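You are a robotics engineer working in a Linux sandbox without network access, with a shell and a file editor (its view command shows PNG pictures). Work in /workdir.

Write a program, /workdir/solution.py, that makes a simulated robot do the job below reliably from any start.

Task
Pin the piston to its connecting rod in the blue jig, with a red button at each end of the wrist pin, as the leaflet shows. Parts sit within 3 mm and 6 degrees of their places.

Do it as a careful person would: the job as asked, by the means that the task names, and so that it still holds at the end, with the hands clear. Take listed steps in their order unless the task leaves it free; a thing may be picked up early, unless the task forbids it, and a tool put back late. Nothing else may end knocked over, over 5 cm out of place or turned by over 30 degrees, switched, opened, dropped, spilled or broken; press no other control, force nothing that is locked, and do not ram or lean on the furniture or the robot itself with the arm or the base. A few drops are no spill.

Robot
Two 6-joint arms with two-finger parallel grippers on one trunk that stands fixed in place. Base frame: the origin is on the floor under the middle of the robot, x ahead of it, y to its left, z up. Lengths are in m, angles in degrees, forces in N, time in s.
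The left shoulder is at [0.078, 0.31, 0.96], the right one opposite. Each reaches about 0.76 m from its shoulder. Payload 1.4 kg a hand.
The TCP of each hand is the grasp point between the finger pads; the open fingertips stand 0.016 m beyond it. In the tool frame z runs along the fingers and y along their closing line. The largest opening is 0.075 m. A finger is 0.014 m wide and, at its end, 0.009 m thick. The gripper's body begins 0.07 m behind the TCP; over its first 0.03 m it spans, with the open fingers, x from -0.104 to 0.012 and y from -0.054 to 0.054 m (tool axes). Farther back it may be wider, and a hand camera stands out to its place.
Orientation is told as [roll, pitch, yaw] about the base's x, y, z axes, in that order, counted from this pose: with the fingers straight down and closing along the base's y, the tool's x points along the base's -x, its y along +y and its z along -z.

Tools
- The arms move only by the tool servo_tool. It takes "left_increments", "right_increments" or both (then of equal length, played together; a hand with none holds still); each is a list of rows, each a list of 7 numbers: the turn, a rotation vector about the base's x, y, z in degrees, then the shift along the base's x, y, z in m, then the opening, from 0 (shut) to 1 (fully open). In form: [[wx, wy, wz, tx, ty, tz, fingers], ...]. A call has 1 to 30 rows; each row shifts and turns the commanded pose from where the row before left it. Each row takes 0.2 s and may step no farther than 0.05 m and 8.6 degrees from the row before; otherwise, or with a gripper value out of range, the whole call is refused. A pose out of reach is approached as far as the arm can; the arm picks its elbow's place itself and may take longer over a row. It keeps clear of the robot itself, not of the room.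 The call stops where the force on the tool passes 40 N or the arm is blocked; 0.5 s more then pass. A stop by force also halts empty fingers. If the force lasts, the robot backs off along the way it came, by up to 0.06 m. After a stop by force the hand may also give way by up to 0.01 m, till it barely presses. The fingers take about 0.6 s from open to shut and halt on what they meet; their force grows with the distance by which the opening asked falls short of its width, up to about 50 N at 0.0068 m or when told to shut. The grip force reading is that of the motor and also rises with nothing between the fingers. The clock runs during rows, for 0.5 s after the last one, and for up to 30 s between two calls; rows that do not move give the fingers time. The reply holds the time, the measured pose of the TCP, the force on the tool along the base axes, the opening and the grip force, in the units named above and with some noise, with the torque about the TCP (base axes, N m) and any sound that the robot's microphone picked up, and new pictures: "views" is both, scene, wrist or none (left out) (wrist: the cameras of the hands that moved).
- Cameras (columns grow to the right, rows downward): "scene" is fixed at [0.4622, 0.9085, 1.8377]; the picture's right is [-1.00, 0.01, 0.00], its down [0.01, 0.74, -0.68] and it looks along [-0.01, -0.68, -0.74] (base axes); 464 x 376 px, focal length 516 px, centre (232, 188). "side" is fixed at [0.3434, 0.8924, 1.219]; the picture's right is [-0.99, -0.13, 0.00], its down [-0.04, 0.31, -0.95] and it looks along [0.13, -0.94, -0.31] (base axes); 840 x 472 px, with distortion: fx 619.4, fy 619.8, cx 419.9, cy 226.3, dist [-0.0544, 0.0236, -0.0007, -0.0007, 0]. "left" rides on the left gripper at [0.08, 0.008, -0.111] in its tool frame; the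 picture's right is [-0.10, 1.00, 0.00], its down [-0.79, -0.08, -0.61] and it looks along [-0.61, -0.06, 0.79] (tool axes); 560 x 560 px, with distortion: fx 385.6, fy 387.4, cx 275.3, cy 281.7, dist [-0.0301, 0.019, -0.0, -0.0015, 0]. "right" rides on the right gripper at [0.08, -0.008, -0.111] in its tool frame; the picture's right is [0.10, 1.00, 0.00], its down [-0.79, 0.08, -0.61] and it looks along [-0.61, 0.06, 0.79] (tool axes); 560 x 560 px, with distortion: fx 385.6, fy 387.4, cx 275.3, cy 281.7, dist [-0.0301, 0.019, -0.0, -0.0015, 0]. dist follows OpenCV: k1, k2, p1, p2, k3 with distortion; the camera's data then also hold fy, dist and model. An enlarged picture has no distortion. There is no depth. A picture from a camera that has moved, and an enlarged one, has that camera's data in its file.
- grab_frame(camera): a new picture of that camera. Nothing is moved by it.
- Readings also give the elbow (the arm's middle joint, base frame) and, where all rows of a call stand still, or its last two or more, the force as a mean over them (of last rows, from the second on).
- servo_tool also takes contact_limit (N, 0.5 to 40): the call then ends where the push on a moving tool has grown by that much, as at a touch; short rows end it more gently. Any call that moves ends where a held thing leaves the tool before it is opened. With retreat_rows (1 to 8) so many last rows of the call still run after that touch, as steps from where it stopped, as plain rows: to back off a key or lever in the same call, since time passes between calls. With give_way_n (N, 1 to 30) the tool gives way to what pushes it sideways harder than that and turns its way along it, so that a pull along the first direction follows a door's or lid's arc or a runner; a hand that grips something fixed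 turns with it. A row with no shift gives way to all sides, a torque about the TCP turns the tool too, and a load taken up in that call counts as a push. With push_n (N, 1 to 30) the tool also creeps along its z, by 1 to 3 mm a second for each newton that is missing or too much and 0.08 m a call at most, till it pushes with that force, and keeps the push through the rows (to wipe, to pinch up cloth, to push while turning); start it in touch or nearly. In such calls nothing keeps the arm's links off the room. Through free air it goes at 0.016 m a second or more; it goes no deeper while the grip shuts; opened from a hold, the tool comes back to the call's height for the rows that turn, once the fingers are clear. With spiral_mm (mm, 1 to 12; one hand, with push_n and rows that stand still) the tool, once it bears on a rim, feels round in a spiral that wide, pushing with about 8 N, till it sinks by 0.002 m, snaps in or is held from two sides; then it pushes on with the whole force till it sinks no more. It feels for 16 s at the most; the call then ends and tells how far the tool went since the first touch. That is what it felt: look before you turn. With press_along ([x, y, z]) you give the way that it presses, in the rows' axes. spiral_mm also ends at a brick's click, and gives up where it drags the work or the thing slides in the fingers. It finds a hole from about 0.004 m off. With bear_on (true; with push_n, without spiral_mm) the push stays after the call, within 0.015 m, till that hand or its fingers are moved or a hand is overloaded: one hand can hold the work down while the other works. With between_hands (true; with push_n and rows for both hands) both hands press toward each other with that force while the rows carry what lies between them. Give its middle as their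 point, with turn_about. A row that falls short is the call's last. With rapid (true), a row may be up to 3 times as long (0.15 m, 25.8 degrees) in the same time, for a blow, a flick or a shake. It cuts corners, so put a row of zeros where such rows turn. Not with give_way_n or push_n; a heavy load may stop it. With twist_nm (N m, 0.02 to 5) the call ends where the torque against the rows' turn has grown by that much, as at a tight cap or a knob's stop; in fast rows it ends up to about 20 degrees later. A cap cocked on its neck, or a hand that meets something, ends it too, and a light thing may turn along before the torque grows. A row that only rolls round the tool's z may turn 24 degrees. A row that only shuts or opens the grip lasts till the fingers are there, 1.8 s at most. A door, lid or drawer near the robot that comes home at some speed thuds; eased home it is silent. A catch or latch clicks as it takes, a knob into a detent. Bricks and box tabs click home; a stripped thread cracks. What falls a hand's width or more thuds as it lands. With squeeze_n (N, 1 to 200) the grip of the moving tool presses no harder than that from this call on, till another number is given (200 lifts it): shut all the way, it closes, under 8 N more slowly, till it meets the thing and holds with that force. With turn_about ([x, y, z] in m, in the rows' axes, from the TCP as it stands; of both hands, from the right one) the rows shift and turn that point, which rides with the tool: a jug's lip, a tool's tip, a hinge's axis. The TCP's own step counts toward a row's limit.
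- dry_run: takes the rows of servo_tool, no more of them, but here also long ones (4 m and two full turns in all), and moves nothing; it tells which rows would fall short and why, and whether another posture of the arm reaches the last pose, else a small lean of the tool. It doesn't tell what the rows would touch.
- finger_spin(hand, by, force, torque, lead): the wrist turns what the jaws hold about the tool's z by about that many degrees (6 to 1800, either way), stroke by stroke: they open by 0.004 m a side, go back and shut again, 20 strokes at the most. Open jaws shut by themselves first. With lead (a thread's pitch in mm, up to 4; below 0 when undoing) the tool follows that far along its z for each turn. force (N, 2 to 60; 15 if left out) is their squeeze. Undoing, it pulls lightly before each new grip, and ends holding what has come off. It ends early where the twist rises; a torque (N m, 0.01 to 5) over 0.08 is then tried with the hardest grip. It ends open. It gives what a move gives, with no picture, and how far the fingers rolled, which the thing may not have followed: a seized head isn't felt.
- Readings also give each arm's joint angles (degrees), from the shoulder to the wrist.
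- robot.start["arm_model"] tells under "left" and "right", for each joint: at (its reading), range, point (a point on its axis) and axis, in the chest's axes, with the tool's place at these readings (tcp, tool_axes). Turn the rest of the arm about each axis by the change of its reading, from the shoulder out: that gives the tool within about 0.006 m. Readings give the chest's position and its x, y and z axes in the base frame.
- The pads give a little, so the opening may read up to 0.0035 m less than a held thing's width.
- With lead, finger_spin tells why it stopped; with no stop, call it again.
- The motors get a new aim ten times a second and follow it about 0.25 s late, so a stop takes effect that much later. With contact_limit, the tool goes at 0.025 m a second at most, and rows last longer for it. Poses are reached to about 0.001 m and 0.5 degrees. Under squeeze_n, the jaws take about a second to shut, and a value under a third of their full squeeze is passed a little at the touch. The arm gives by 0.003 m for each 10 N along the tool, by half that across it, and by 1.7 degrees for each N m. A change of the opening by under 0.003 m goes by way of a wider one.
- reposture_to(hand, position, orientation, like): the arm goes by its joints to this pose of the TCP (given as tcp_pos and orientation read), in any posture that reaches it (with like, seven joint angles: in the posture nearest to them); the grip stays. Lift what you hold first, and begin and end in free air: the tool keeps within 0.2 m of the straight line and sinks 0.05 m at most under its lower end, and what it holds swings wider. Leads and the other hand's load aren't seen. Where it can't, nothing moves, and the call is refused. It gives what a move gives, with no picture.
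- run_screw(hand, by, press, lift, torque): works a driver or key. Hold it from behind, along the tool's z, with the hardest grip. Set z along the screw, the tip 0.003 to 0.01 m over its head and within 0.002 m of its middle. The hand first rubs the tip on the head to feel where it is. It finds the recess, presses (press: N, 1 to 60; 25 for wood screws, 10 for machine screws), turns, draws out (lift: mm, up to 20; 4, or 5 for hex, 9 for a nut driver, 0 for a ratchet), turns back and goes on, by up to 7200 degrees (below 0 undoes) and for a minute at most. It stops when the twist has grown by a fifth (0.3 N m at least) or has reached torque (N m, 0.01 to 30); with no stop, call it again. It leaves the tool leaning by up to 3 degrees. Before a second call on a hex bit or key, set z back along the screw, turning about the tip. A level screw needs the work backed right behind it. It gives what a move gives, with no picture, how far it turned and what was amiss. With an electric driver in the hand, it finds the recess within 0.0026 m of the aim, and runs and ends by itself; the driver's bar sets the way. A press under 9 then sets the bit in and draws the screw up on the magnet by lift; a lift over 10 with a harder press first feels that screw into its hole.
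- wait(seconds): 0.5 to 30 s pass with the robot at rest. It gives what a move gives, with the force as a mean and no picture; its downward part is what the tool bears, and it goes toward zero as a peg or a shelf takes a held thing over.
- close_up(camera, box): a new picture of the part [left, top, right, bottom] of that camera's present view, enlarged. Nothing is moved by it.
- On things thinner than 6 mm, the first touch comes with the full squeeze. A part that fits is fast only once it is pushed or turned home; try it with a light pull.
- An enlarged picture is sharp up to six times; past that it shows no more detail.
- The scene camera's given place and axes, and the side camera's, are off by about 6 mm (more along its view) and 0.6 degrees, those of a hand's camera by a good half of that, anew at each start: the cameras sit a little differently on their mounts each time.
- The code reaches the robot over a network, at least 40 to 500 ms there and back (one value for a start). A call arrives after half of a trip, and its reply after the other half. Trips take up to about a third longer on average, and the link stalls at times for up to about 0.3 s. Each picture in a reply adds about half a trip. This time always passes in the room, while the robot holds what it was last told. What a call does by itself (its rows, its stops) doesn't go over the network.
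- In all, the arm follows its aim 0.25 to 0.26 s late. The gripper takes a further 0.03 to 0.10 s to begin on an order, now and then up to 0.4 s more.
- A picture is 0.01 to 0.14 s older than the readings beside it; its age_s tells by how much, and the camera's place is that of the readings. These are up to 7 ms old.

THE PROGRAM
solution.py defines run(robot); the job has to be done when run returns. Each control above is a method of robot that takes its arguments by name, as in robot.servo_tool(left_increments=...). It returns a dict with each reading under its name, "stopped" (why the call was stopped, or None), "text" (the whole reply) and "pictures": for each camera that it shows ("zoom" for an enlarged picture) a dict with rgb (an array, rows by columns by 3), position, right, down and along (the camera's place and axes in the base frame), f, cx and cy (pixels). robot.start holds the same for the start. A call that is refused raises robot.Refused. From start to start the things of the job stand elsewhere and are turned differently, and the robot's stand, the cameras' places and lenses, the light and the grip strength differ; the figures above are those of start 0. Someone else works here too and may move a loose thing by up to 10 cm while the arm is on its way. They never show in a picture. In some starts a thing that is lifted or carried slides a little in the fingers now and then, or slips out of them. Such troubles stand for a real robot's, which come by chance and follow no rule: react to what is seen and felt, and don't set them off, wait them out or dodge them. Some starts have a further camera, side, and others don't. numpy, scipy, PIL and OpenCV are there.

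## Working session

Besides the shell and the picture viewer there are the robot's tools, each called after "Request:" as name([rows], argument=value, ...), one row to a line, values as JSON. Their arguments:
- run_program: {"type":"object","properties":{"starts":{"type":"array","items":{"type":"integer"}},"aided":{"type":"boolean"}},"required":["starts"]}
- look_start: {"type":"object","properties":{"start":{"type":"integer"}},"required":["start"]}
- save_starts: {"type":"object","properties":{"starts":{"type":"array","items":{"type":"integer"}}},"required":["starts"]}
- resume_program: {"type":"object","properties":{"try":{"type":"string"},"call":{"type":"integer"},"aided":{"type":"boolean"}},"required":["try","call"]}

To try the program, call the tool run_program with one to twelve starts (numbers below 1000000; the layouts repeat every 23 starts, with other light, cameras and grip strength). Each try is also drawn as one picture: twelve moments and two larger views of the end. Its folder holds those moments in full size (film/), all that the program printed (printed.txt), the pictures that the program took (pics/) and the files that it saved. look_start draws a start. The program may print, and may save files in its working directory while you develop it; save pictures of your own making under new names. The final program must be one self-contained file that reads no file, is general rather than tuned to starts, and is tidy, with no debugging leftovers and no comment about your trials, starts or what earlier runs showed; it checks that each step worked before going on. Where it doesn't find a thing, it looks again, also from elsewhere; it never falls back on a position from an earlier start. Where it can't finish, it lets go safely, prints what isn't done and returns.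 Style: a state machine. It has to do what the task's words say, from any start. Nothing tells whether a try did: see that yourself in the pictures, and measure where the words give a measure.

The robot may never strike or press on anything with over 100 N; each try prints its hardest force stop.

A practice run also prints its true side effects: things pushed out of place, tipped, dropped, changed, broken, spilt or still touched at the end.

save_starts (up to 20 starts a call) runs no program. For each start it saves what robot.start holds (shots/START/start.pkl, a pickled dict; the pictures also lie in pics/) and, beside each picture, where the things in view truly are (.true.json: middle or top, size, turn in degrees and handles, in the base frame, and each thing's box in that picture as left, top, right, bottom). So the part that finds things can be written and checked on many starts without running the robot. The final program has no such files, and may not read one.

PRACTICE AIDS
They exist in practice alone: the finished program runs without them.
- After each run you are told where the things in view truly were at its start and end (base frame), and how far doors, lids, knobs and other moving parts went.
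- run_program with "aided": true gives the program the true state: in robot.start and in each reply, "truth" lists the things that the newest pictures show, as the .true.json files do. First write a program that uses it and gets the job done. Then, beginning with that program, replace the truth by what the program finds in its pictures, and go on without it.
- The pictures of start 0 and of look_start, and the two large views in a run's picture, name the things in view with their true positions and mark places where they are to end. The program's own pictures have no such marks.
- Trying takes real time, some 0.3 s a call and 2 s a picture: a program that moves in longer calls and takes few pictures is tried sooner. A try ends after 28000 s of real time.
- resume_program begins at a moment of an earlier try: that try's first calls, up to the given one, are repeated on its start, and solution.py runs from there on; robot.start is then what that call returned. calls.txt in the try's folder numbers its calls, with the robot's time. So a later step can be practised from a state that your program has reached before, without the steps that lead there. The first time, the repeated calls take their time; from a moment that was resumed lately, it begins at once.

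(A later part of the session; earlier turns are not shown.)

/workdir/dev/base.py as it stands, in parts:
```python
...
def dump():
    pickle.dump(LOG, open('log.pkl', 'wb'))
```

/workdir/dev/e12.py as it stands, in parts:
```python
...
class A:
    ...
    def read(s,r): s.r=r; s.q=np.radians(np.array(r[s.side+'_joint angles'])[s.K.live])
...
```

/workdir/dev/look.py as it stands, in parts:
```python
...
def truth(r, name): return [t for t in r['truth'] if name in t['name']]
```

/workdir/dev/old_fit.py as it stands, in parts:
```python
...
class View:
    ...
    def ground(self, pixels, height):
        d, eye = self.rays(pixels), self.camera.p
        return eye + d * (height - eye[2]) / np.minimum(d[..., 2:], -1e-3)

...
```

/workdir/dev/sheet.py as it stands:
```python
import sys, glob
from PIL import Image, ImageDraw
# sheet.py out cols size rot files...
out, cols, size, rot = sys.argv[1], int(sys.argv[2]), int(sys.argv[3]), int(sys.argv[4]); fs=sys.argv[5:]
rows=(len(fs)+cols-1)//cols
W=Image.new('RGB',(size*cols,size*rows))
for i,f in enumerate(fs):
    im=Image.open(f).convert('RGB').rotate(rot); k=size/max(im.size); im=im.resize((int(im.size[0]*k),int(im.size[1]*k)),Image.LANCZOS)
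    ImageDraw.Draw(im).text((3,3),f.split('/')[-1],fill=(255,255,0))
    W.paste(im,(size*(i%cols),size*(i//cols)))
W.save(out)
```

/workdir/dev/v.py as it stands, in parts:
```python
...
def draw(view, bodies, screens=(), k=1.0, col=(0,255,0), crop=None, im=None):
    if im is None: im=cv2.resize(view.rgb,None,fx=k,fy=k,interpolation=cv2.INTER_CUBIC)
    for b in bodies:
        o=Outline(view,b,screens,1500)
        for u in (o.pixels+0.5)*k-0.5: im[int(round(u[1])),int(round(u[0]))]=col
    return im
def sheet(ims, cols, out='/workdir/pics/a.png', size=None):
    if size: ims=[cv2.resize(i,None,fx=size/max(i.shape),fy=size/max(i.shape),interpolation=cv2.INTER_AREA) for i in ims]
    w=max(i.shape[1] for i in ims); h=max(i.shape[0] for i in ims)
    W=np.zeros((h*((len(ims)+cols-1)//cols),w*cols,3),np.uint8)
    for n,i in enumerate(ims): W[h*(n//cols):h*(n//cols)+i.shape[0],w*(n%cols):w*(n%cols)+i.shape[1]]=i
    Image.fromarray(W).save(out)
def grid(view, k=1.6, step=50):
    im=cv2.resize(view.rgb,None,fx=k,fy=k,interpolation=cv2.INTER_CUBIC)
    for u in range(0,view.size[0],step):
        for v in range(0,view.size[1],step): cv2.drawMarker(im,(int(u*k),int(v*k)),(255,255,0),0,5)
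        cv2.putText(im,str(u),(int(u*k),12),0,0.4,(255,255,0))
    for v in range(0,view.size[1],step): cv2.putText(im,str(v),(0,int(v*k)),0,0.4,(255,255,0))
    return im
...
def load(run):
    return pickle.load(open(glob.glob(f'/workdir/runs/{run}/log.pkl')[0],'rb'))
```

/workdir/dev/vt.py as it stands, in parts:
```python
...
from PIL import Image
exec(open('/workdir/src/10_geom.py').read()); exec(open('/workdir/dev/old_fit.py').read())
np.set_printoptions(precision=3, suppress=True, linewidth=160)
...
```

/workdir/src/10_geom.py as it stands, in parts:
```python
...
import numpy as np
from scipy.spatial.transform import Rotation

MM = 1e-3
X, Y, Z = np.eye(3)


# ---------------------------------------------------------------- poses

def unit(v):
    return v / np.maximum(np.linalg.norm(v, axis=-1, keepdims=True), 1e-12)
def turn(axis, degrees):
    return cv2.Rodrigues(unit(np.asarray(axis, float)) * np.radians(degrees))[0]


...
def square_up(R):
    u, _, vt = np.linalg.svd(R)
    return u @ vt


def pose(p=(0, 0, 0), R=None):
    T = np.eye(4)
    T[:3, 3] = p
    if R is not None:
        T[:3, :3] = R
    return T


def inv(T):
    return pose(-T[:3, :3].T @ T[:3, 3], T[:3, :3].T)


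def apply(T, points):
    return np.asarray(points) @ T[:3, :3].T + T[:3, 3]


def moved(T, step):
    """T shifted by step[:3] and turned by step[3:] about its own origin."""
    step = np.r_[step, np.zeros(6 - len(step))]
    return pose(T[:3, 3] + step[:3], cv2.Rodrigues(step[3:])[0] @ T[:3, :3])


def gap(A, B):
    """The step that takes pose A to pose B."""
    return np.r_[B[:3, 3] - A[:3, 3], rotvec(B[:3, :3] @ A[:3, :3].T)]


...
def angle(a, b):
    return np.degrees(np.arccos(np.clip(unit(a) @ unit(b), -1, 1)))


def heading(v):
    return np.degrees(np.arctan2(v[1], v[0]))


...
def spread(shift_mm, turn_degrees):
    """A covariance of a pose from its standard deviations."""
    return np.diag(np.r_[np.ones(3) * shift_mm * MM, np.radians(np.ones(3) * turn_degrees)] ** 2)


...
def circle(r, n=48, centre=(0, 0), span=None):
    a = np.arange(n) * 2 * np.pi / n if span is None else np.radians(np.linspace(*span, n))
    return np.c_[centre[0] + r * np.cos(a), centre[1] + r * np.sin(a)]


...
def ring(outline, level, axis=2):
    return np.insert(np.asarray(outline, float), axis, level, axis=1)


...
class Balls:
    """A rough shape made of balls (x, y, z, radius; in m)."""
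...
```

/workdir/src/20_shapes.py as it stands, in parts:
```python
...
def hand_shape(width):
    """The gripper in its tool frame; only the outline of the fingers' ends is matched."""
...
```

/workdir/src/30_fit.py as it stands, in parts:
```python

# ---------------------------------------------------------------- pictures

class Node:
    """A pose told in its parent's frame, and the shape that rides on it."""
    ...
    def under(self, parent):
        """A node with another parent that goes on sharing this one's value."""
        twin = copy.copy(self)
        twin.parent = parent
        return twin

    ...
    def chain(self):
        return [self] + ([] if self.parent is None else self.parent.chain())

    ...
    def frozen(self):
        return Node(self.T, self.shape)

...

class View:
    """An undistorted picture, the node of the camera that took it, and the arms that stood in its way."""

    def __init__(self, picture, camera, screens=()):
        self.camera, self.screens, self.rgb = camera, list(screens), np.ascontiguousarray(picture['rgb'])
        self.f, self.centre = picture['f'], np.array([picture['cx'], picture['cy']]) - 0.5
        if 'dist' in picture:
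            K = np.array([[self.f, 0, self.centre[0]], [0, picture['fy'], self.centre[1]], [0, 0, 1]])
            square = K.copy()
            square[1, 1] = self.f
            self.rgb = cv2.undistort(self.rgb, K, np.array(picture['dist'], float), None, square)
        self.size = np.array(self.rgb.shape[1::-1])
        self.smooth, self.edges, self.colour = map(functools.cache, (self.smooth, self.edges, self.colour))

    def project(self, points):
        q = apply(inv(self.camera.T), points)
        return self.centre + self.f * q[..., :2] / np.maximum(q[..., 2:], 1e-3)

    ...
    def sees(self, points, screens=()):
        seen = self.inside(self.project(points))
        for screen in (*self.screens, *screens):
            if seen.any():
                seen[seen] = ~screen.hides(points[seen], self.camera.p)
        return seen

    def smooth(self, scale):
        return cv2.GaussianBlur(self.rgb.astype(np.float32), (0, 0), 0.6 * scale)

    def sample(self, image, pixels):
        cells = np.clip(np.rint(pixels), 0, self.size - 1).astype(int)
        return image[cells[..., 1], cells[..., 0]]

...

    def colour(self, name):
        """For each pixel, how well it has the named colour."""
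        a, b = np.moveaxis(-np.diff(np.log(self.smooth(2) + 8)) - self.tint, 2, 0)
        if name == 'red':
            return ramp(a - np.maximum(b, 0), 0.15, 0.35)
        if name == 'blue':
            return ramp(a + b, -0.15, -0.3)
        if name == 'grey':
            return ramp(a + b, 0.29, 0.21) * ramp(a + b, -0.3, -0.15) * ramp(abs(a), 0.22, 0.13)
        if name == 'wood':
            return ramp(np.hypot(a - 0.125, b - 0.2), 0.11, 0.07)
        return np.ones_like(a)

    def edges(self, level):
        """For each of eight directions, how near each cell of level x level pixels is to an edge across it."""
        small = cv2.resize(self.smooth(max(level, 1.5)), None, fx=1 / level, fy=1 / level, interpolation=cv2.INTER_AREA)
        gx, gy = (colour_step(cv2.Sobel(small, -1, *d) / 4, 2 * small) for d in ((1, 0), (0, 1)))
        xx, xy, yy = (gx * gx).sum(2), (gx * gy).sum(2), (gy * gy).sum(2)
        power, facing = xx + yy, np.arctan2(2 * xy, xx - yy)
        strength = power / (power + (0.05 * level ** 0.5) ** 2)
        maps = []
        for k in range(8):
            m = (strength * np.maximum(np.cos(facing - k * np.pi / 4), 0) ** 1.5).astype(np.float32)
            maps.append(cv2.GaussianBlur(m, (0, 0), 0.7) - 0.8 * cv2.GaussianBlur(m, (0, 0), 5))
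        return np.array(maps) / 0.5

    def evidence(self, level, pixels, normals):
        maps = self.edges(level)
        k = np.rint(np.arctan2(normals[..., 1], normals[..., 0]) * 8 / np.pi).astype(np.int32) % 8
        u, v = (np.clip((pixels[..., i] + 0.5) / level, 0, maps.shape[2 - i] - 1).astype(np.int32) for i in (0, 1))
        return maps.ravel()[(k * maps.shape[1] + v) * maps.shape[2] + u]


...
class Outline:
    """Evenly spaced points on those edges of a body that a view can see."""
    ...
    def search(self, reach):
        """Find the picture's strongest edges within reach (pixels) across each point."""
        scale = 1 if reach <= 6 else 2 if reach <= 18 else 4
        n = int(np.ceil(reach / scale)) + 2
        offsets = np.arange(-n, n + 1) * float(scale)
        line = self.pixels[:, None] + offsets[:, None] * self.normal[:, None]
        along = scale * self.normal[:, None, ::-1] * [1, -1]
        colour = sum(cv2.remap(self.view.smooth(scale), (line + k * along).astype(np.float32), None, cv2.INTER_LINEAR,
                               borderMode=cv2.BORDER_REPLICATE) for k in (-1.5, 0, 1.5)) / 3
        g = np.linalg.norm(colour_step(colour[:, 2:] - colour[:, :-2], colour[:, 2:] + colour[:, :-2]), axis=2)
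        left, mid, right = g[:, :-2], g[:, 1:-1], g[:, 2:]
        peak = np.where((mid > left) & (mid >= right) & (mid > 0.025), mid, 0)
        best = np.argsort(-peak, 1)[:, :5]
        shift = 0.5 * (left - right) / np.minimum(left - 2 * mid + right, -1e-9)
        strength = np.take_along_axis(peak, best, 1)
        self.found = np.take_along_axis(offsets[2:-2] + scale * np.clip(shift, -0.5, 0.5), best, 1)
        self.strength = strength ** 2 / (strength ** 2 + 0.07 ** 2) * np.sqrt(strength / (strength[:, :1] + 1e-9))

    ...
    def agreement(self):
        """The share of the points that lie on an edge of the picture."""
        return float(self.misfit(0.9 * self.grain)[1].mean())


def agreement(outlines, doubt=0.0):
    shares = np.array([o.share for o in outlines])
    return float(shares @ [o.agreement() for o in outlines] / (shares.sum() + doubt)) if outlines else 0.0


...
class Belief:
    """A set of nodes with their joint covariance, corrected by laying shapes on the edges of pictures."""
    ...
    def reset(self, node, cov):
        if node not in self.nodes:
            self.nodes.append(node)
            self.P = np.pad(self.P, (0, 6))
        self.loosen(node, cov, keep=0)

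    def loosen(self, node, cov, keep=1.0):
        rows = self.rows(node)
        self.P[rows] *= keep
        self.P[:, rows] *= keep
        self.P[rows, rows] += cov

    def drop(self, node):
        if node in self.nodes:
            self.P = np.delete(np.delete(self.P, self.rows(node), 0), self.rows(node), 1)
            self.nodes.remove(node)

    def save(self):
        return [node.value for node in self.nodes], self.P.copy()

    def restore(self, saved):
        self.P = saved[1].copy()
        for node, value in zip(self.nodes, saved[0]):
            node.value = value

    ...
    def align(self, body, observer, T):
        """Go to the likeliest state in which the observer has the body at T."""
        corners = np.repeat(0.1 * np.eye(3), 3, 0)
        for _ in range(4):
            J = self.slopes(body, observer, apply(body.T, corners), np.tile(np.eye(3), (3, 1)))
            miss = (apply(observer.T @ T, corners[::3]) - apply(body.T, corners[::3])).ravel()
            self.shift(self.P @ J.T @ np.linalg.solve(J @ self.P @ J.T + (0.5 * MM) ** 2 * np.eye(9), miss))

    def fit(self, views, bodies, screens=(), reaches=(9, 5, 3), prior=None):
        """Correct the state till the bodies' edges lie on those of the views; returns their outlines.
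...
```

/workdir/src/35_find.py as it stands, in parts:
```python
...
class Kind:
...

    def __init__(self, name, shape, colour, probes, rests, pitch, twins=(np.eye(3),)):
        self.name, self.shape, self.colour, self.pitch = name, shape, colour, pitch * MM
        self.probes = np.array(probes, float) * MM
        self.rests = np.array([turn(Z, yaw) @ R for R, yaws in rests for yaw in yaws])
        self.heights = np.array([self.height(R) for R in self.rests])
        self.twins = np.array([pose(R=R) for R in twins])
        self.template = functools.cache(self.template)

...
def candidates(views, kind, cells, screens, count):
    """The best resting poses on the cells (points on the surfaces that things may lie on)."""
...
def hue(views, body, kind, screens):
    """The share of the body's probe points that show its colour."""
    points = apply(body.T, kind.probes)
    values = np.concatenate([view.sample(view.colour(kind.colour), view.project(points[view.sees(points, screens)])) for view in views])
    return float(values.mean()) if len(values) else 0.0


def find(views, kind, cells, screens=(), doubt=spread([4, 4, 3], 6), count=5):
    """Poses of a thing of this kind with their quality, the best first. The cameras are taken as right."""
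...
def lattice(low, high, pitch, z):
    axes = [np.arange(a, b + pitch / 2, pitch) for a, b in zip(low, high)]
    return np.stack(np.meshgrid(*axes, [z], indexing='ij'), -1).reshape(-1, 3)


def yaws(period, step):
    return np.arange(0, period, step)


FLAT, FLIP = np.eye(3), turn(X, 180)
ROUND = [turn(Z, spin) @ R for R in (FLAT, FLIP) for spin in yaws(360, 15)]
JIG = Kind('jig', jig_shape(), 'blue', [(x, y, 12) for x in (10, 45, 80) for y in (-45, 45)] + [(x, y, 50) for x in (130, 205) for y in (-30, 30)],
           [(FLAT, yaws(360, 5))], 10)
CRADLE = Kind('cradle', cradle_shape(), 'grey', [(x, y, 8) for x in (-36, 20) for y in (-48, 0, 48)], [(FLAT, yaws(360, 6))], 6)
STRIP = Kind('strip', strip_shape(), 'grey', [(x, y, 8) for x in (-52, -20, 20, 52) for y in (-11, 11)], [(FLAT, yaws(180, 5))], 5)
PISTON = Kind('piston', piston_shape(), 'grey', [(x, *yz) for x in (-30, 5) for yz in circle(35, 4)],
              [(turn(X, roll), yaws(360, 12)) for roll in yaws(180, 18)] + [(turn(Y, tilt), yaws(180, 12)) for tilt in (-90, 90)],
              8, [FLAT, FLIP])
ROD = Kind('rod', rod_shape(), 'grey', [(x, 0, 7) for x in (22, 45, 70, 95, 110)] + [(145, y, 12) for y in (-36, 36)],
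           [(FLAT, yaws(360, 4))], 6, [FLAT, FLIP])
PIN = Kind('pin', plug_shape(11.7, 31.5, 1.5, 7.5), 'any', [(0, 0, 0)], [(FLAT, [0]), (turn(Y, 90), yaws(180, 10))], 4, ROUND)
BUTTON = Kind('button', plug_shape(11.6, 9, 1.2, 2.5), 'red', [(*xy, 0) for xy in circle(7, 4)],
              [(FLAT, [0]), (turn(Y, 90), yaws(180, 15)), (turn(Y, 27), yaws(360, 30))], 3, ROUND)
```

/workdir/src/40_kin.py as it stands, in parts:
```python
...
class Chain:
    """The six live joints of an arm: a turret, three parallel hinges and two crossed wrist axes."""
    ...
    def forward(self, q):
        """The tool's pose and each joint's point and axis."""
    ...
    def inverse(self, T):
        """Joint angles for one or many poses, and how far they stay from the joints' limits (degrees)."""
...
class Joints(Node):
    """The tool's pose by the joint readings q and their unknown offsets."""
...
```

```bash
cd /workdir
cat > dev/u9.py <<'EOF'
exec(open('/workdir/dev/v.py').read())
st=pickle.load(open('/workdir/shots/0/start.pkl','rb')); K={s:Chain(st,s) for s in ('left','right')}
def tool(p,h,lean): return pose(p,turn(Z,h)@turn(Y,lean)@np.diag([-1.,1,-1]))
for px,py in ((0.51,0.068),(0.554,0.021),(0.544,0.175),(0.586,0.061),(0.602,0.031),(0.611,0.02),(0.601,0.116)):
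    print(px,py)
    for side in K:
        for gx,dz in ((0.09,0),(0.14,0.02)):
            out=[]
            for h in (90,-90):
                ls=np.arange(-80,61,5); m=K[side].inverse(np.array([tool([px,py-gx,0.73+0.073+dz],h,l) for l in ls]))[1]
                if (m>0).any(): out.append(f'h{h}: {ls[m>0].min()}..{ls[m>0].max()} best {m.max():.0f}@{ls[m.argmax()]}')
            if out: print('   ',side,gx,out)
EOF
python3 dev/u9.py
```

```text
Traceback (most recent call last):
  File "/workdir/dev/u9.py", line 2, in <module>
    st=pickle.load(open('/workdir/shots/0/start.pkl','rb')); K={s:Chain(st,s) for s in ('left','right')}
                                                                  ~~~~~^^^^^^
  File "/workdir/src/40_kin.py", line 9, in __init__
    model = start['arm_model'][side]
            ~~~~~^^^^^^^^^^^^^
KeyError: 'arm_model'
```

```bash
cd /workdir && sed -i "s#st=pickle.load(open('/workdir/shots/0/start.pkl','rb'))#st=load('014_start100')[0]#" dev/u9.py && python3 dev/u9.py
```

```text
0.51 0.068
    left 0.09 ['h90: 20..40 best 1@30', 'h-90: -80..-25 best 37@-45']
    left 0.14 ['h-90: -80..-35 best 35@-50']
    right 0.09 ['h90: -80..-15 best 40@-40', 'h-90: 0..60 best 6@35']
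    right 0.14 ['h90: -75..-5 best 42@-35', 'h-90: -15..60 best 14@45']
0.554 0.021
    left 0.09 ['h-90: -80..-50 best 25@-60']
    left 0.14 ['h-90: -80..-60 best 21@-70']
    right 0.09 ['h90: -75..-25 best 32@-45', 'h-90: 5..60 best 15@45']
    right 0.14 ['h90: -75..-15 best 32@-45', 'h-90: -5..60 best 23@50']
0.544 0.175
    left 0.09 ['h90: -5..60 best 17@50', 'h-90: -75..-15 best 36@-40']
    left 0.14 ['h90: 10..60 best 10@40', 'h-90: -80..-30 best 32@-45']
    right 0.09 ['h90: -80..-50 best 26@-60']
    right 0.14 ['h90: -80..-40 best 28@-55', 'h-90: 25..40 best 1@30']
0.586 0.061
    left 0.09 ['h90: 45..50 best 1@50', 'h-90: -80..-60 best 18@-65']
    left 0.14 ['h-90: -80..-65 best 15@-70']
    right 0.09 ['h90: -80..-50 best 19@-60', 'h-90: 35..60 best 10@45']
    right 0.14 ['h90: -75..-45 best 17@-60', 'h-90: 30..60 best 17@50']
0.602 0.031
    left 0.09 ['h-90: -80..-70 best 11@-75']
    left 0.14 ['h-90: -80..-80 best 5@-80']
    right 0.09 ['h90: -75..-60 best 12@-65', 'h-90: 60..60 best 3@60']
    right 0.14 ['h90: -75..-65 best 6@-70']
0.611 0.02
    left 0.09 ['h-90: -80..-80 best 9@-80']
    right 0.09 ['h90: -75..-70 best 8@-70']
0.601 0.116
    left 0.09 ['h90: 55..60 best 6@60', 'h-90: -80..-60 best 13@-65']
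    left 0.14 ['h-90: -80..-65 best 13@-70']
    right 0.09 ['h90: -80..-65 best 13@-70']
    right 0.14 ['h90: -80..-65 best 11@-65', 'h-90: 55..60 best 6@60']
```

```bash
cd /workdir && cat > src/45_arm.py <<'EOF'


# ---------------------------------------------------------------- an arm

PLAY = np.radians([0.2, 0.65, 0.55, 0.55, 0.42, 0.3])  # how far the aim has to lead a joint to overcome its friction
STIFFNESS = np.array([80, 80, 80, 10, 10, 10.0])  # N m per radian
SLACK = spread(1.3, 0.2)
FULL_OPENING = 75.0


def tool(p, course, lean):
    """A hand's pose: fingers down, then leaned (below 0: pointing ahead) and turned to a course."""
    return pose(p, turn(Z, course) @ turn(Y, lean) @ np.diag([-1.0, 1, -1]))


def camera_pose(picture):
    return pose(picture['position'], square_up(np.c_[picture['right'], picture['down'], picture['along']]))


def string(a, b, radius, count):
    return np.c_[np.linspace(a, b, count), np.full(count, radius)]


@functools.lru_cache(maxsize=32)
def hand_balls(width):
    """Points and balls on the gripper, its camera and the wrist, in the tool frame."""
    h, balls = width / 2, []
    for z in (15, 9, 3, -4, -11.4, -20, -28, -37, -45, -53, -61):
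        x0, x1, inner, outer = (np.interp(-z, -FINGER[:, 0], FINGER[:, k]) for k in range(1, 5))
        balls += [(x, g * (h + y), z + (z == 15), 0) for g in (1, -1) for y in (inner, max(outer, 9))
                  for x in np.linspace(min(x0, -7), x1, 2 + int((x1 - x0) / 18))]
    balls += [(x, y, -62, 7) for x in np.linspace(-92, 4, 7) for y in np.linspace(-h - 16, h + 16, 5)]
    balls += [(x, y, -85, 16) for x in np.linspace(-90, -2, 5) for y in (-40, 0, 40)]
    return np.vstack([balls, string((20, 0, -118), (70, 0, -118), 7, 5), string((88, -8, -118), (88, 8, -118), 15, 2),
                      string((-44, 0, -120), (-44, 0, -185), 34, 3)]) * MM


class Arm:
    """One arm: where its hand truly is, and how to move it despite its soft, sticky joints."""

    def __init__(self, robot, belief, side):
        self.robot, self.belief, self.side, self.chain = robot, belief, side, Chain(robot.start, side)
        self.base = Node(pose())
        self.joints = Joints(self.chain, self.base)
        self.hand = Node(pose(), None, self.joints)
        attitude = Rotation.from_euler('xyz', robot.start[side + '_orientation'], degrees=True).as_matrix()
        reading = pose(robot.start[side + '_tcp_pos'], attitude @ tool((0, 0, 0), 0, 0)[:3, :3])
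        self.camera = Node(inv(reading) @ camera_pose(robot.start['pictures'][side]), None, self.hand)
        belief.reset(self.base, spread(2.5, 0.2))
        belief.reset(self.joints, np.diag(np.radians([0.7, 1.2, 1.8, 2, 1.8, 2]) ** 2))
        belief.reset(self.hand, SLACK)
        belief.reset(self.camera, spread(3, 0.45))
        self.read(robot.start)
        self.aim, self.wanted, self.bias, self.opening = self.q, self.q, np.zeros(6), FULL_OPENING
        self.held, self.bearing, self.tint = None, False, None

    @property
    def q(self):
        return self.joints.q

    def read(self, reply):
        q = np.radians(reply[self.side + '_joint angles'])[self.chain.live]
        keep = np.exp(-abs(q - self.q).sum() / 0.5)
        self.joints.q, self.width = q, reply[self.side + '_width'] / MM
        self.hand.shape = hand_shape(round(2 * self.width) / 2)
        self.hand.value = moved(pose(), keep * gap(pose(), self.hand.value))
        self.belief.loosen(self.hand, (1 - keep ** 2) * SLACK + spread(0.25, 0.04), keep)

    def solve(self, T):
        """The joint readings that put the hand at T, and their margin (degrees)."""
        q, margin = self.chain.inverse(inv(self.base.T) @ T @ inv(self.hand.value))
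        return q - self.joints.value, margin

    def pose_at(self, q):
        return self.base.T @ self.chain.forward(q + self.joints.value)[0] @ self.hand.value

    def link_balls(self, q):
        points = apply(self.base.T, self.chain.forward(q + self.joints.value)[1])
        return np.vstack([string(points[0], points[1], 0.06, 2), string(points[1], points[2], 0.05, 5),
                          string(points[2], points[3], 0.045, 6), string(points[3], points[4], 0.042, 3)])

    def balls(self, q, width=None):
        balls = hand_balls(round(self.width if width is None else width))
        return np.vstack([np.c_[apply(self.pose_at(q), balls[:, :3]), balls[:, 3]], self.link_balls(q)])

    def give(self, q, force, point):
        """How far the aim has to lead the joints to exert a force at a point of the tool frame."""
        T, points, axes = self.chain.forward(q + self.joints.value)
        return np.cross(axes, apply(T, point) - points) @ force / STIFFNESS

    def lead(self, q):
        """The lead at which the joints would rest at q without friction."""
        if not self.bearing:
            return self.bias
        return self.bias + self.give(q, self.held.kind.weight * Z, apply(self.held.value, self.held.kind.balance))

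    def drive(self, aims, opening=None):
        self.opening = self.opening if opening is None else opening
        poses = [self.chain.forward(q)[0] for q in (self.aim, *aims)]
        steps = [gap(a, b) for a, b in zip(poses, poses[1:])]
        rows = [[*np.degrees(s[3:]).tolist(), *s[:3].tolist(), float(self.opening / FULL_OPENING)] for s in steps]
        for first in range(0, len(rows), 30):
            reply = self.robot.servo_tool(**{self.side + '_increments': rows[first:first + 30]}, give_way_n=30)
            self.read(reply)
            if reply['stopped']:
                self.aim = self.q + self.lead(self.q)
                raise Setback(f"the {self.side} arm was stopped: {reply['stopped']}")
        self.aim = aims[-1]

    def learn(self, before, gain):
        """Read the aim's bias from the joints that have just been dragged."""
        motion = self.q - before
        error = self.aim - self.q - np.sign(motion) * PLAY - self.lead(self.q)
        self.bias = self.bias + gain * np.where(abs(motion) > np.radians(0.15), error, 0)

    def follow(self, stations, pace=30.0, opening=None):
        """Go smoothly through joint positions, at up to pace mm a row."""
        stations = np.array([self.q, *stations])
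        weights = np.array([0.55, 0.55, 0.55, 0.4, 0.35, 0.33])
        marks = np.r_[0, np.cumsum(np.linalg.norm(np.diff(stations, axis=0) * weights, axis=1) + 1e-9)]
        part = np.linspace(0, 1, 4 + int(1.5 * marks[-1] / (pace * MM)))
        path = np.stack([np.interp(marks[-1] * part ** 2 * (3 - 2 * part), marks, joint) for joint in stations.T], 1)
        way, aims = np.clip((self.aim - self.q - self.lead(self.q)) / PLAY, -1, 1), []
        for last, q in zip(path, path[1:]):
            way = np.clip(way + (q - last) / np.radians(0.1), -1, 1)
            aims.append(q + self.lead(q) + way * PLAY)
        self.drive(aims, opening)
        self.learn(self.q - np.where(abs(stations[-1] - stations[-2]) > np.radians(1), way, 0), 0.8)
        self.wanted = stations[-1]

    def nudge(self, T, touching=False):
        """A short, exact move of the hand towards T."""
        q, margin = self.solve(T)
        if margin < 0:
            raise Setback(f'the {self.side} arm cannot reach its aim')
        before, change = self.q, (q - self.wanted + q - self.q) / 2
        self.wanted, active = q, abs(change) > np.radians(0.07)
        end = np.where(active, before + change + self.lead(q) + np.sign(change) * PLAY, self.aim)
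        count = max(3, int(np.ceil(np.linalg.norm(T[:3, 3] - self.hand.p) / 0.005)))
        self.drive(np.linspace(self.aim, end, count + 1)[1:])
        if not touching:
            self.learn(before, 0.5)
            self.bias = self.bias + np.where(active & (self.q == before), np.sign(change) * np.radians(0.08), 0)

    def press(self, force, point=(0, 0, 0), rows=3, opening=None):
        """Exert a force from where the hand stands; with none, let the arm come to rest."""
        end = self.q + self.lead(self.q) + self.give(self.q, np.asarray(force, float), point)
        self.drive(np.linspace(self.aim, end, rows + 1)[1:], opening)
        self.wanted = self.q

    def set_fingers(self, width):
        self.press((0, 0, 0), rows=7, opening=width)
EOF
cat > src/50_world.py <<'EOF'


# ---------------------------------------------------------------- the workplace

TABLE = 0.73
REGION = np.array([(0.2, -0.55), (0.8, 0.6)])  # the part of the table that the arms can touch
CELL = 0.01
SURVEYS = [[(0.36, 0.18, 1.02, -25, -28), (0.47, 0.29, 0.98, -85, -22), (0.34, 0.07, 0.99, 35, -22), (0.28, 0.26, 1.02, 0, -12)],
           [(0.40, 0.10, 1.00, -15, -20), (0.42, 0.38, 1.00, -50, -15), (0.44, 0.14, 0.98, 60, -25), (0.27, 0.10, 0.97, -20, -10)]]
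REST = (0.22, 0.42, 1.02, 0, -5)  # these are the left hand's; the right hand's are their mirror images


def stance(arm, x, y, z, course, lean):
    g = 1 if arm.side == 'left' else -1
    return tool((x, g * y, z), g * course, lean)


def level(T, z=TABLE):
    return pose([*T[:2, 3], z], turn(Z, heading(T[:3, 0])))


class Thing(Node):
    def __init__(self, kind, T):
        super().__init__(T, kind.shape)
        self.kind, self.fitted = kind, False


class Ground:
    """Where the table is bare, and how far each place is from things that are not known by name."""

    def __init__(self, views, things):
        self.size = np.rint((REGION[1] - REGION[0]) / CELL).astype(int) + 1
        cells = lattice(*REGION, CELL, TABLE)
        seen = np.array([view.sees(cells, things) for view in views])
        self.bare = (seen & self.wood(views, cells)).any(0).reshape(self.size)
        self.bare = ndimage.binary_opening(self.bare, np.ones((2, 2)))
        covered = self.footprints(things)
        self.bare |= covered
        on_table = self.footprint(cells[ndimage.binary_opening(self.bare, iterations=2).ravel()])
        solid = seen.any(0).reshape(self.size) & ~self.bare & ~ndimage.binary_dilation(covered) & np.maximum.accumulate(on_table, 0)
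        solid = ndimage.binary_opening(solid, np.ones((2, 2)))
        depth, layers = ndimage.distance_transform_edt(solid), []
        for k in range(32):
            points = cells[solid.ravel()] + k * CELL * Z
            solid[solid] = ~(np.array([view.sees(points) for view in views]) & self.wood(views, points)).any(0)
            layers.append(solid & (k < 10 + 1.5 * depth))
        self.room = (ndimage.distance_transform_edt(~np.stack(layers, 2)) - 0.5) * CELL

    @staticmethod
    def wood(views, points):
        return np.array([view.sample(view.colour('wood'), view.project(points)) > 0.5 for view in views])

    def index(self, points):
        return np.moveaxis((points - [*REGION[0], TABLE]) / CELL, -1, 0)

    def footprint(self, points):
        mask = np.zeros(self.size, np.uint8)
        return cv2.fillConvexPoly(mask, cv2.convexHull(np.rint(self.index(points)[1::-1].T).astype(np.int32)), 1) > 0

    def footprints(self, things):
        return np.any([self.footprint(apply(t.T, t.shape.corners)) for t in things], 0)

    def read(self, grid, points):
        return ndimage.map_coordinates(grid.astype(float), self.index(points)[:grid.ndim], order=1, mode='nearest')

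    def distance(self, points):
        return self.read(self.room, points)


class World:
    """The arms and the things on the table, kept up to date with the hands' cameras."""

    def __init__(self, robot):
        self.robot, self.belief = robot, Belief()
        self.arms = [Arm(robot, self.belief, side) for side in ('left', 'right')]
        self.things, self.ground = [], None

    def other(self, arm):
        return self.arms[arm is self.arms[0]]

    def all(self, kind):
        return [thing for thing in self.things if thing.kind is kind]

    @property
    def jig(self):
        return self.all(JIG)[0]

    def add(self, kind, T):
        thing = Thing(kind, T)
        self.things.append(thing)
        self.set_down(thing, T)
        return thing

    def set_down(self, thing, T, doubt=spread([8, 8, 3], 5)):
        thing.parent, thing.value = None, level(T) if thing.kind.levels else T
        self.belief.reset(thing, spread([30, 30, 0.2], [0.05, 0.05, 10]) if thing.kind.levels else doubt)

    def forget(self, thing):
        self.things.remove(thing)
        self.belief.drop(thing)

    def picture(self, arm, focus=None, radius=0.085):
        """A view from the arm's camera, enlarged about a point if one is given."""
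        other = self.other(arm)
        screens = [arm.hand, other.hand, Node(pose(), Balls(other.balls(other.q)[-26:] + [0, 0, 0, 0.004]))]
        if focus is None:
            return View(self.robot.grab_frame(camera=arm.side)['pictures'][arm.side], arm.camera, screens, arm.tint)
        lens = self.robot.start['pictures'][arm.side]
        q, size = apply(inv(arm.camera.T), focus), np.array(lens['rgb'].shape[1::-1])
        half = np.clip(lens['f'] * radius / q[2], size.min() / 10, size.min() / 2)
        centre = np.clip([lens['cx'], lens['cy']] + lens['f'] * q[:2] / q[2], half, size - half)
        box = np.rint([*(centre - half), *(centre + half)]).astype(int).tolist()
        return View(self.robot.close_up(camera=arm.side, box=box)['pictures']['zoom'], arm.camera, screens, arm.tint)

    def cells(self, kind, others, low=REGION[0], high=REGION[1]):
        """The places between low and high where a thing of this kind could lie."""
        table = lattice(np.maximum(low, REGION[0]), np.minimum(high, REGION[1]), kind.pitch, TABLE)
        cells = [table]
        for stand in others if not kind.levels else ():
            near = table[np.linalg.norm(table - apply(stand.T, stand.shape.middle), axis=1) < stand.shape.radius]
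            cells += [near[stand.distance(near + (z - 1) * MM * Z) < 0] + z * MM * Z for z in stand.kind.levels]
        cells = np.vstack(cells)
        for thing in others:
            core = cells + kind.heights.mean() * Z
            near = np.flatnonzero(np.linalg.norm(core - apply(thing.T, thing.shape.middle), axis=1) < thing.shape.radius)
            cells = np.delete(cells, near[thing.distance(core[near]) < (-0.007 if thing.kind.levels else 0.004)], 0)
        if self.ground is not None:
            around = cells[:, None] + ring(circle(kind.shape.radius + 0.012, 10), 0)
            cells = cells[self.ground.read(self.ground.bare, around).mean(1) > 0.55]
        return cells

    # ------------------------------------------------------------ the survey

    def snapshot(self, arm):
        """A view that stays valid when the arm has moved on."""
        view = self.picture(arm)
        hand = Node(arm.hand.value, arm.hand.shape, arm.joints.under(arm.base))
        self.belief.reset(hand, SLACK)
        view.camera, view.screens = arm.camera.under(hand), [hand] + [screen.frozen() for screen in view.screens[1:]]
        if arm.tint is None:
            arm.tint = view.tint
            self.belief.fit([view], [hand])
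        return view

    def sight_jig(self, views):
        """Find the jig in single views, as the cameras' places are only roughly known at first."""
        belief, cells = self.belief, lattice(*REGION, JIG.pitch, TABLE)
        sights = [(quality, inv(view.camera.T) @ T, view) for view in views
                  for quality, T in find([view], JIG, cells, doubt=spread([10, 10, 15], 3), count=2)[:1]]
        sights.sort(key=lambda sight: -sight[0])
        if not sights or sights[0][0] < 0.45:
            raise Setback('the jig was not seen')
        jig = self.add(JIG, sights[0][2].camera.T @ sights[0][1])
        prior = belief.save()
        for quality, T, view in sights:
            before, tries = belief.save(), []
            for aligned in (False, True):
                if aligned:
                    belief.align(jig, view.camera, T)
                tries.append((agreement(belief.fit([view], [jig], prior=before if aligned else None), 0.05), belief.save()))
                belief.restore(before)
                if tries[0][0] > max(quality, 0.6):
                    break
            belief.restore(max(tries + [(0.6, before)], key=lambda t: t[0])[1])
        belief.fit(views, [jig], prior=prior)
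        return prior

    def take_stock(self, views):
        """Find the things that are missing from the list in the views of a survey."""
        belief = self.belief
        if self.things:
            prior = belief.save()
            for view in views:
                self.correct([view])
            belief.P = prior[1]
            for thing in self.correct(views, prior):
                if not thing.fitted and thing.kind is not JIG:
                    self.forget(thing)
            prior = None
        else:
            prior = self.sight_jig(views)
        for kinds in ((PISTON, CRADLE, STRIP, ROD), (BUTTON, BUTTON, PIN)):
            for kind in kinds:
                if len(self.all(kind)) < kinds.count(kind):
                    found = find(views, kind, self.cells(kind, self.things), self.things)
                    if found and found[0][0] > 0.47:
                        self.add(kind, found[0][1])
            belief.fit(views, self.things, self.things, prior=prior and belief.extended(prior))
            self.ground, prior = Ground(views, self.things), None
        for view in views:
            belief.drop(view.screens[0])

    # ------------------------------------------------------------ keeping track

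    def correct(self, views, prior=None):
        """Fit all things to the views; returns those that are plainly not where they were thought to be."""
        belief, bodies, astray = self.belief, list(self.things), []
        before = belief.save()
        while True:
            outlines = belief.fit(views, bodies, self.things, prior=prior)
            for body in bodies:
                own = [o for o in outlines if o.body is body]
                body.shown, body.quality = sum(o.share for o in own), agreement(own)
            worst = min((b for b in bodies if b.shown > 0.25), key=lambda b: b.quality, default=None)
            if worst is None or worst.quality > 0.42:
                return astray
            belief.restore(before)
            bodies.remove(worst)
            astray.append(worst)

    def retrace(self, thing, views):
        """Look for a thing that has moved, first close by and then farther off."""
        belief, before = self.belief, self.belief.save()
        belief.loosen(thing, spread(4, 7))
        outlines = belief.fit(views, [thing], self.things)
        if agreement(outlines, 0.05) > 0.55 and hue(views, thing, thing.kind, ()) > 0.5:
            return True
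        belief.restore(before)
        if thing.parent is not None or thing.fitted:
            return False
        others = [t for t in self.things if t is not thing]
        found = find(views, thing.kind, self.cells(thing.kind, others, thing.p[:2] - 0.13, thing.p[:2] + 0.13), others)
        if not found or found[0][0] < 0.52:
            return False
        self.set_down(thing, found[0][1])
        belief.fit(views, [thing], self.things)
        return True

    def look(self, *views):
        """Bring the state up to date; returns the things that were not found."""
        return [thing for thing in self.correct(views) if thing.kind is not JIG and not self.retrace(thing, views)]
EOF
python3 - <<'EOF'
p='/workdir/src/30_fit.py'; s=open(p).read()
s=s.replace('''    def __init__(self, picture, camera, screens=()):
        self.camera, self.screens, self.rgb = camera, list(screens), np.ascontiguousarray(picture['rgb'])
''','''    def __init__(self, picture, camera, screens=(), tint=None):
        self.camera, self.screens, self.rgb = camera, list(screens), np.ascontiguousarray(picture['rgb'])
        if tint is not None:
            self.tint = tint
''')
s=s.replace('''    def restore(self, saved):''','''    def extended(self, saved):
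        """A saved state together with the nodes that have been added since."""
        values, P = self.save()
        P[:len(saved[1]), :len(saved[1])] = saved[1]
        return saved[0] + values[len(saved[0]):], P

    def restore(self, saved):''')
open(p,'w').write(s)
p='/workdir/src/10_geom.py'; s=open(p).read()
s=s.replace('from scipy.spatial','from scipy import ndimage\nfrom scipy.spatial').replace('''X, Y, Z = np.eye(3)
''','''X, Y, Z = np.eye(3)


class Setback(Exception):
    """A step did not go as meant."""
''')
open(p,'w').write(s)
p='/workdir/src/35_find.py'; s=open(p).read()
s=s.replace('''pitch, twins=(np.eye(3),)):
        self.name, self.shape, self.colour, self.pitch = name, shape, colour, pitch * MM
''','''pitch, twins=(np.eye(3),), levels=(), weight=0.0, balance=0.0):
        self.name, self.shape, self.colour, self.pitch = name, shape, colour, pitch * MM
        self.levels, self.weight, self.balance = levels, weight, balance * MM * X
''')
s=s.replace("[(FLAT, yaws(360, 5))], 10)","[(FLAT, yaws(360, 5))], 10, levels=(12.2, 51.4))").replace("[(FLAT, yaws(360, 6))], 6)","[(FLAT, yaws(360, 6))], 6, levels=(9,))").replace("[(FLAT, yaws(180, 5))], 5)","[(FLAT, yaws(180, 5))], 5, levels=(7.6,))")
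s=s.replace("8, [FLAT, FLIP])","8, [FLAT, FLIP], weight=3.5, balance=-16)").replace("6, [FLAT, FLIP])","6, [FLAT, FLIP], weight=5, balance=105)").replace("4, ROUND)","4, ROUND, weight=1.2)").replace("3, ROUND)","3, ROUND, weight=0.15)")
open(p,'w').write(s)
EOF
cat > dev/u10.py <<'EOF'
exec(open('/workdir/dev/v.py').read())
class Fake:
    def __init__(s,st): s.start=st
    def grab_frame(s,camera): return s.rep
def world(n):
    st,shots,LL,RL=load(f'01[45]_start{n}'); R=Fake(st); W=World(R); views=[]
    for cam,qL,qR,rL,rR,rep in shots[-8:]:
        W.arms[0].read(rL); W.arms[1].read(rR); R.rep=rep; views.append(W.snapshot(W.arms[cam=='right']))
    W.take_stock(views); truth={(t['name'],tuple(t['centre'])):t for s in shots for t in s[-1]['truth']}
    return W,views,list(truth.values())
if __name__=='__main__':
  for n in (list(range(92,104))[int(sys.argv[1])::2] if len(sys.argv[1])==1 else map(int,sys.argv[1:])):
    t=time.time(); W,views,truth=world(n); line=f'{n} {time.time()-t:.0f}s'; es=[]
    for b in W.things:
        os_=[o for o in (Outline(v,b,W.things) for v in views) if len(o)>8]
        for o in os_: o.search(3)
        c=apply(b.T,[{PISTON:-0.0085,ROD:0.0835}.get(b.kind,0),0,0]); ts=[np.array(x['centre']) for x in truth if x['name'].endswith(b.kind.name)]
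        line+=f' | {b.kind.name[:3]} {agreement(os_):.2f}'+(' %.0f,%.0f,%.0f'%tuple(min((c-x for x in ts),key=np.linalg.norm)*1e3) if ts else '')
    print(line,flush=True)
    G=W.ground; m=np.dstack([np.clip((G.room<0).sum(2)*20,0,255),G.bare*110,G.footprints(W.things)*255]).astype(np.uint8)[::-1,::-1]
    sheet([draw(v,W.things,W.things)[::-1,::-1][170:] for v in views]+[cv2.resize(m,None,fx=4.8,fy=4.8,interpolation=0)],3,f'/workdir/pics/det_{n}.png')
    pickle.dump(([(b.kind.name,b.T) for b in W.things],G.__dict__),open(f'/workdir/dev/world_{n}.pkl','wb'))
EOF
export OMP_NUM_THREADS=1; (python3 dev/u10.py 0 > /tmp/o0 2>&1 & python3 dev/u10.py 1 > /tmp/o1 2>&1; wait); cat /tmp/o0 /tmp/o1
```

```text
Shell command timed out.
Tool interaction exceeded 880.0 seconds.
```

```bash

```

```text
(no output)
```

```bash
pkill -f dev/u10.py; cat /tmp/o0 /tmp/o1; free -m
```

```text
92 38s | jig 0.73 | cra 0.57 | str 0.60 | rod 0.77 -2,6,-3 | but 0.77 -4,4,-3 | but 0.77 -4,5,-3 | pin 0.64 153,404,-29
94 42s | jig 0.79 | cra 0.70 | str 0.75 | rod 0.72 7,8,-2 | but 0.77 2,7,-3 | but 0.77 0,7,-3 | pin 0.69 -2,8,-1
96 41s | jig 0.79 | cra 0.62 | str 0.76 | rod 0.75 -17,-3,-3 | but 0.78 -14,-3,-1 | but 0.79 -14,-3,-2 | pin 0.69 -14,-2,-2
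98 40s | jig 0.78 | cra 0.69 | str 0.76 | rod 0.73 0,-1,-2 | but 0.80 2,-0,-3 | but 0.72 1,-1,-1 | pin 0.67 140,-86,-25
100 40s | jig 0.78 | cra 0.73 | str 0.75 | rod 0.73 3,0,-2 | but 0.79 7,-2,-1 | but 0.77 6,-0,-1 | pin 0.73 6,-0,-0
93 39s | jig 0.79 | pis 0.64 1,-1,-2 | cra 0.73 | str 0.76 | rod 0.77 -5,-1,-3 | but 0.79 -0,-3,-0 | but 0.79 -2,0,-3 | pin 0.71 -1,-1,-1
95 37s | jig 0.78 | pis 0.75 -2,3,-0 | cra 0.72 | str 0.77 | rod 0.77 -5,5,-3 | but 0.79 -3,5,-2 | but 0.79 -2,5,-2 | pin 0.72 -3,4,-1
97 39s | jig 0.79 | pis 0.65 -11,3,-1 | cra 0.72 | str 0.76 | rod 0.76 1,5,-2 | but 0.77 -2,3,-2 | but 0.78 -4,1,-3 | pin 0.64 215,392,-2
99 41s | jig 0.78 | pis 0.62 -8,4,-0 | cra 0.74 | str 0.78 | rod 0.75 -4,3,-3 | but 0.81 -6,5,-2 | but 0.80 -7,5,-1 | pin 0.72 -6,4,-2
101 45s | jig 0.78 | cra 0.65 | str 0.76 | rod 0.73 9,0,-2 | but 0.80 8,1,-2 | but 0.77 7,1,-3 | pin 0.72 8,1,-3
               total        used        free      shared  buff/cache   available
Mem:            3987         351        3585          13         267        3635
Swap:              0           0           0
```

```bash
cd /workdir && python3 - <<'EOF'
p='/workdir/src/30_fit.py'; s=open(p).read()
s=s.replace('''        self.smooth, self.edges, self.colour = map(functools.cache, (self.smooth, self.edges, self.colour))
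''','''        self.memory = {}
''')
s=s.replace('''class View:''','''def remembered(method):
    def recall(self, key):
        if (method, key) not in self.memory:
            self.memory[method, key] = method(self, key).astype(np.float16)
        return self.memory[method, key]
    return recall


class View:''')
s=s.replace("    def colour(self, name):","    @remembered\n    def colour(self, name):").replace("    def edges(self, level):","    @remembered\n    def edges(self, level):")
s=s.replace('''    def smooth(self, scale):
        return cv2.GaussianBlur(self.rgb.astype(np.float32), (0, 0), 0.6 * scale)
''','''    def smooth(self, scale, rows=slice(None), columns=slice(None)):
        return cv2.GaussianBlur(self.rgb[rows, columns].astype(np.float32), (0, 0), 0.6 * scale)
''')
s=s.replace("return image[cells[..., 1], cells[..., 0]]","return image[cells[..., 1], cells[..., 0]].astype(np.float32)").replace("* maps.shape[2] + u]","* maps.shape[2] + u].astype(np.float32)")
s=s.replace('''        colour = sum(cv2.remap(self.view.smooth(scale), (line + k * along).astype(np.float32), None, cv2.INTER_LINEAR,
''','''        low, high = np.maximum(self.pixels.min(0) - reach - 6 * scale, 0).astype(int), (self.pixels.max(0) + reach + 7 * scale).astype(int)
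        patch = self.view.smooth(scale, slice(low[1], high[1]), slice(low[0], high[0]))
        colour = sum(cv2.remap(patch, (line - low + k * along).astype(np.float32), None, cv2.INTER_LINEAR,
''')
open(p,'w').write(s)
EOF
cat > dev/u11.py <<'EOF'
exec(open('/workdir/dev/u10.py').read().split("if __name__")[0])
_find=find
class Done(Exception): pass
def find(views,kind,cells,screens=(),**k):
    if kind is not PISTON: return _find(views,kind,cells,screens,**k)
    c=candidates(views,kind,cells,screens,5); r=_find(views,kind,cells,screens,**k)
    for T in c: print('  cand',apply(T,[-0.0085,0,0]),round(heading(T[:3,0])),round(angle(T[:3,2],Z)))
    for q,T in r[:3]: print('  ',round(q,2),apply(T,[-0.0085,0,0]),round(heading(T[:3,0])),round(angle(T[:3,2],Z)),round(hue(views,Node(T),kind,screens),2))
    b=Node(r[0][1],kind.shape)
    for v in [v for v in views if v.sees(b.p[None])[0]][:4]:
        u=(v.project(b.p)*2).astype(int); im=np.pad(draw(v,[b],k=2),((190,190),(190,190),(0,0))); ims.append(im[u[1]:u[1]+380,u[0]:u[0]+380][::-1,::-1])
    raise Done
ims=[]
for n in map(int,sys.argv[1:]):
    print(n,[t for s in load(f'01[45]_start{n}')[1] for t in s[-1]['truth'] if 'piston' in t['name']][0])
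    try: world(n)
    except Done: pass
sheet(ims,4)
EOF
export OMP_NUM_THREADS=1; timeout 300 python3 dev/u11.py 94 96 98
```

```text
94 {'name': 'forged piston', 'centre': [0.439, 0.295, 0.781], 'size': [0.059, 0.102, 0.102], 'yaw': 23.0, 'tilt': 90, 'foot_top_z': [0.73, 0.832]}
  cand [ 0.272 -0.324  0.783] -12 18
  cand [ 0.264 -0.348  0.783] -12 18
  cand [ 0.272 -0.308  0.783] -12 18
  cand [0.204 0.155 0.782] 120 36
  cand [0.296 0.552 0.781] 12 0
   0.16 [0.29  0.553 0.781] 0 8 0.8
   0.16 [ 0.266 -0.357  0.785] 0 22 1.0
   0.15 [0.2   0.156 0.777] 122 35 1.0
96 {'name': 'forged piston', 'centre': [0.47, 0.279, 0.781], 'size': [0.059, 0.102, 0.102], 'yaw': 5.0, 'tilt': 2, 'foot_top_z': [0.728, 0.833]}
  cand [ 0.73  -0.128  0.783] -48 162
  cand [ 0.738 -0.144  0.781] -48 54
  cand [0.793 0.41  0.781] 96 72
  cand [0.777 0.445 0.783] 36 162
  cand [ 0.733 -0.158  0.781] -72 90
   0.44 [0.78  0.445 0.78 ] 46 162 0.82
   0.37 [0.795 0.417 0.773] 98 55 0.88
   0.33 [ 0.737 -0.155  0.771] -65 77 0.85
98 {'name': 'forged piston', 'centre': [0.499, 0.211, 0.784], 'size': [0.059, 0.102, 0.102], 'yaw': 48.0, 'tilt': 12, 'foot_top_z': [0.723, 0.846]}
  cand [0.793 0.378 0.783] 96 18
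  cand [0.204 0.131 0.782] 120 36
  cand [0.776 0.528 0.781] 12 108
  cand [ 0.704 -0.188  0.782] -12 36
  cand [ 0.728 -0.19   0.76 ] 84 90
   0.43 [0.763 0.526 0.781] 32 104 0.83
   0.4 [ 0.715 -0.186  0.775] -6 32 0.82
   0.37 [ 0.729 -0.187  0.757] -19 93 0.95
```

View /workdir/pics/a.png

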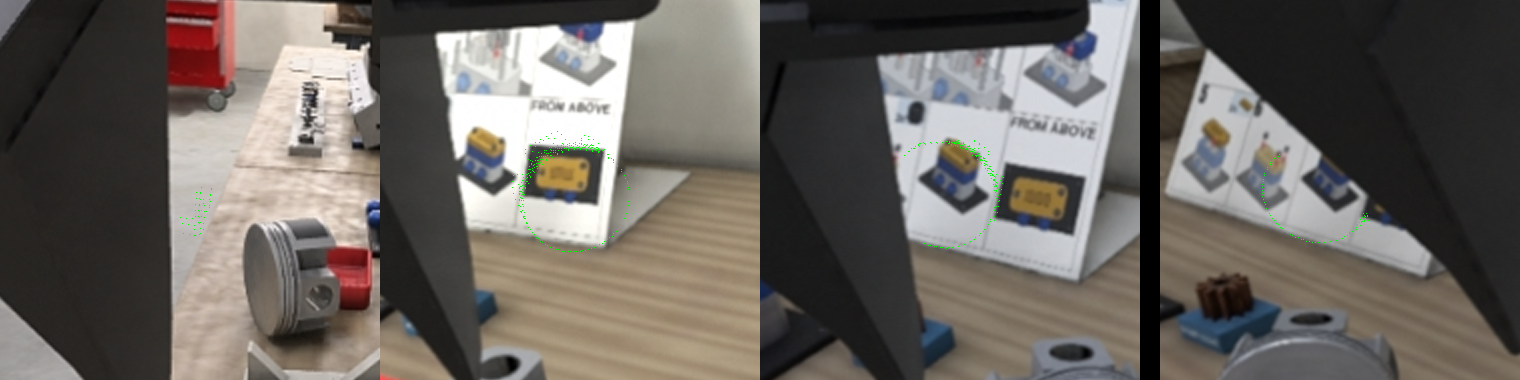

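```bash
cd /workdir && python3 dev/sheet.py pics/a.png 8 220 0 $(for s in $(seq 0 25); do ls shots/$s/pics/*scene.png; done) $(for s in runs/01[45]_*; do ls $s/pics/000_scene.png; done) runs/009_start34/pics/000_scene.png
```

```text
(no output)
```

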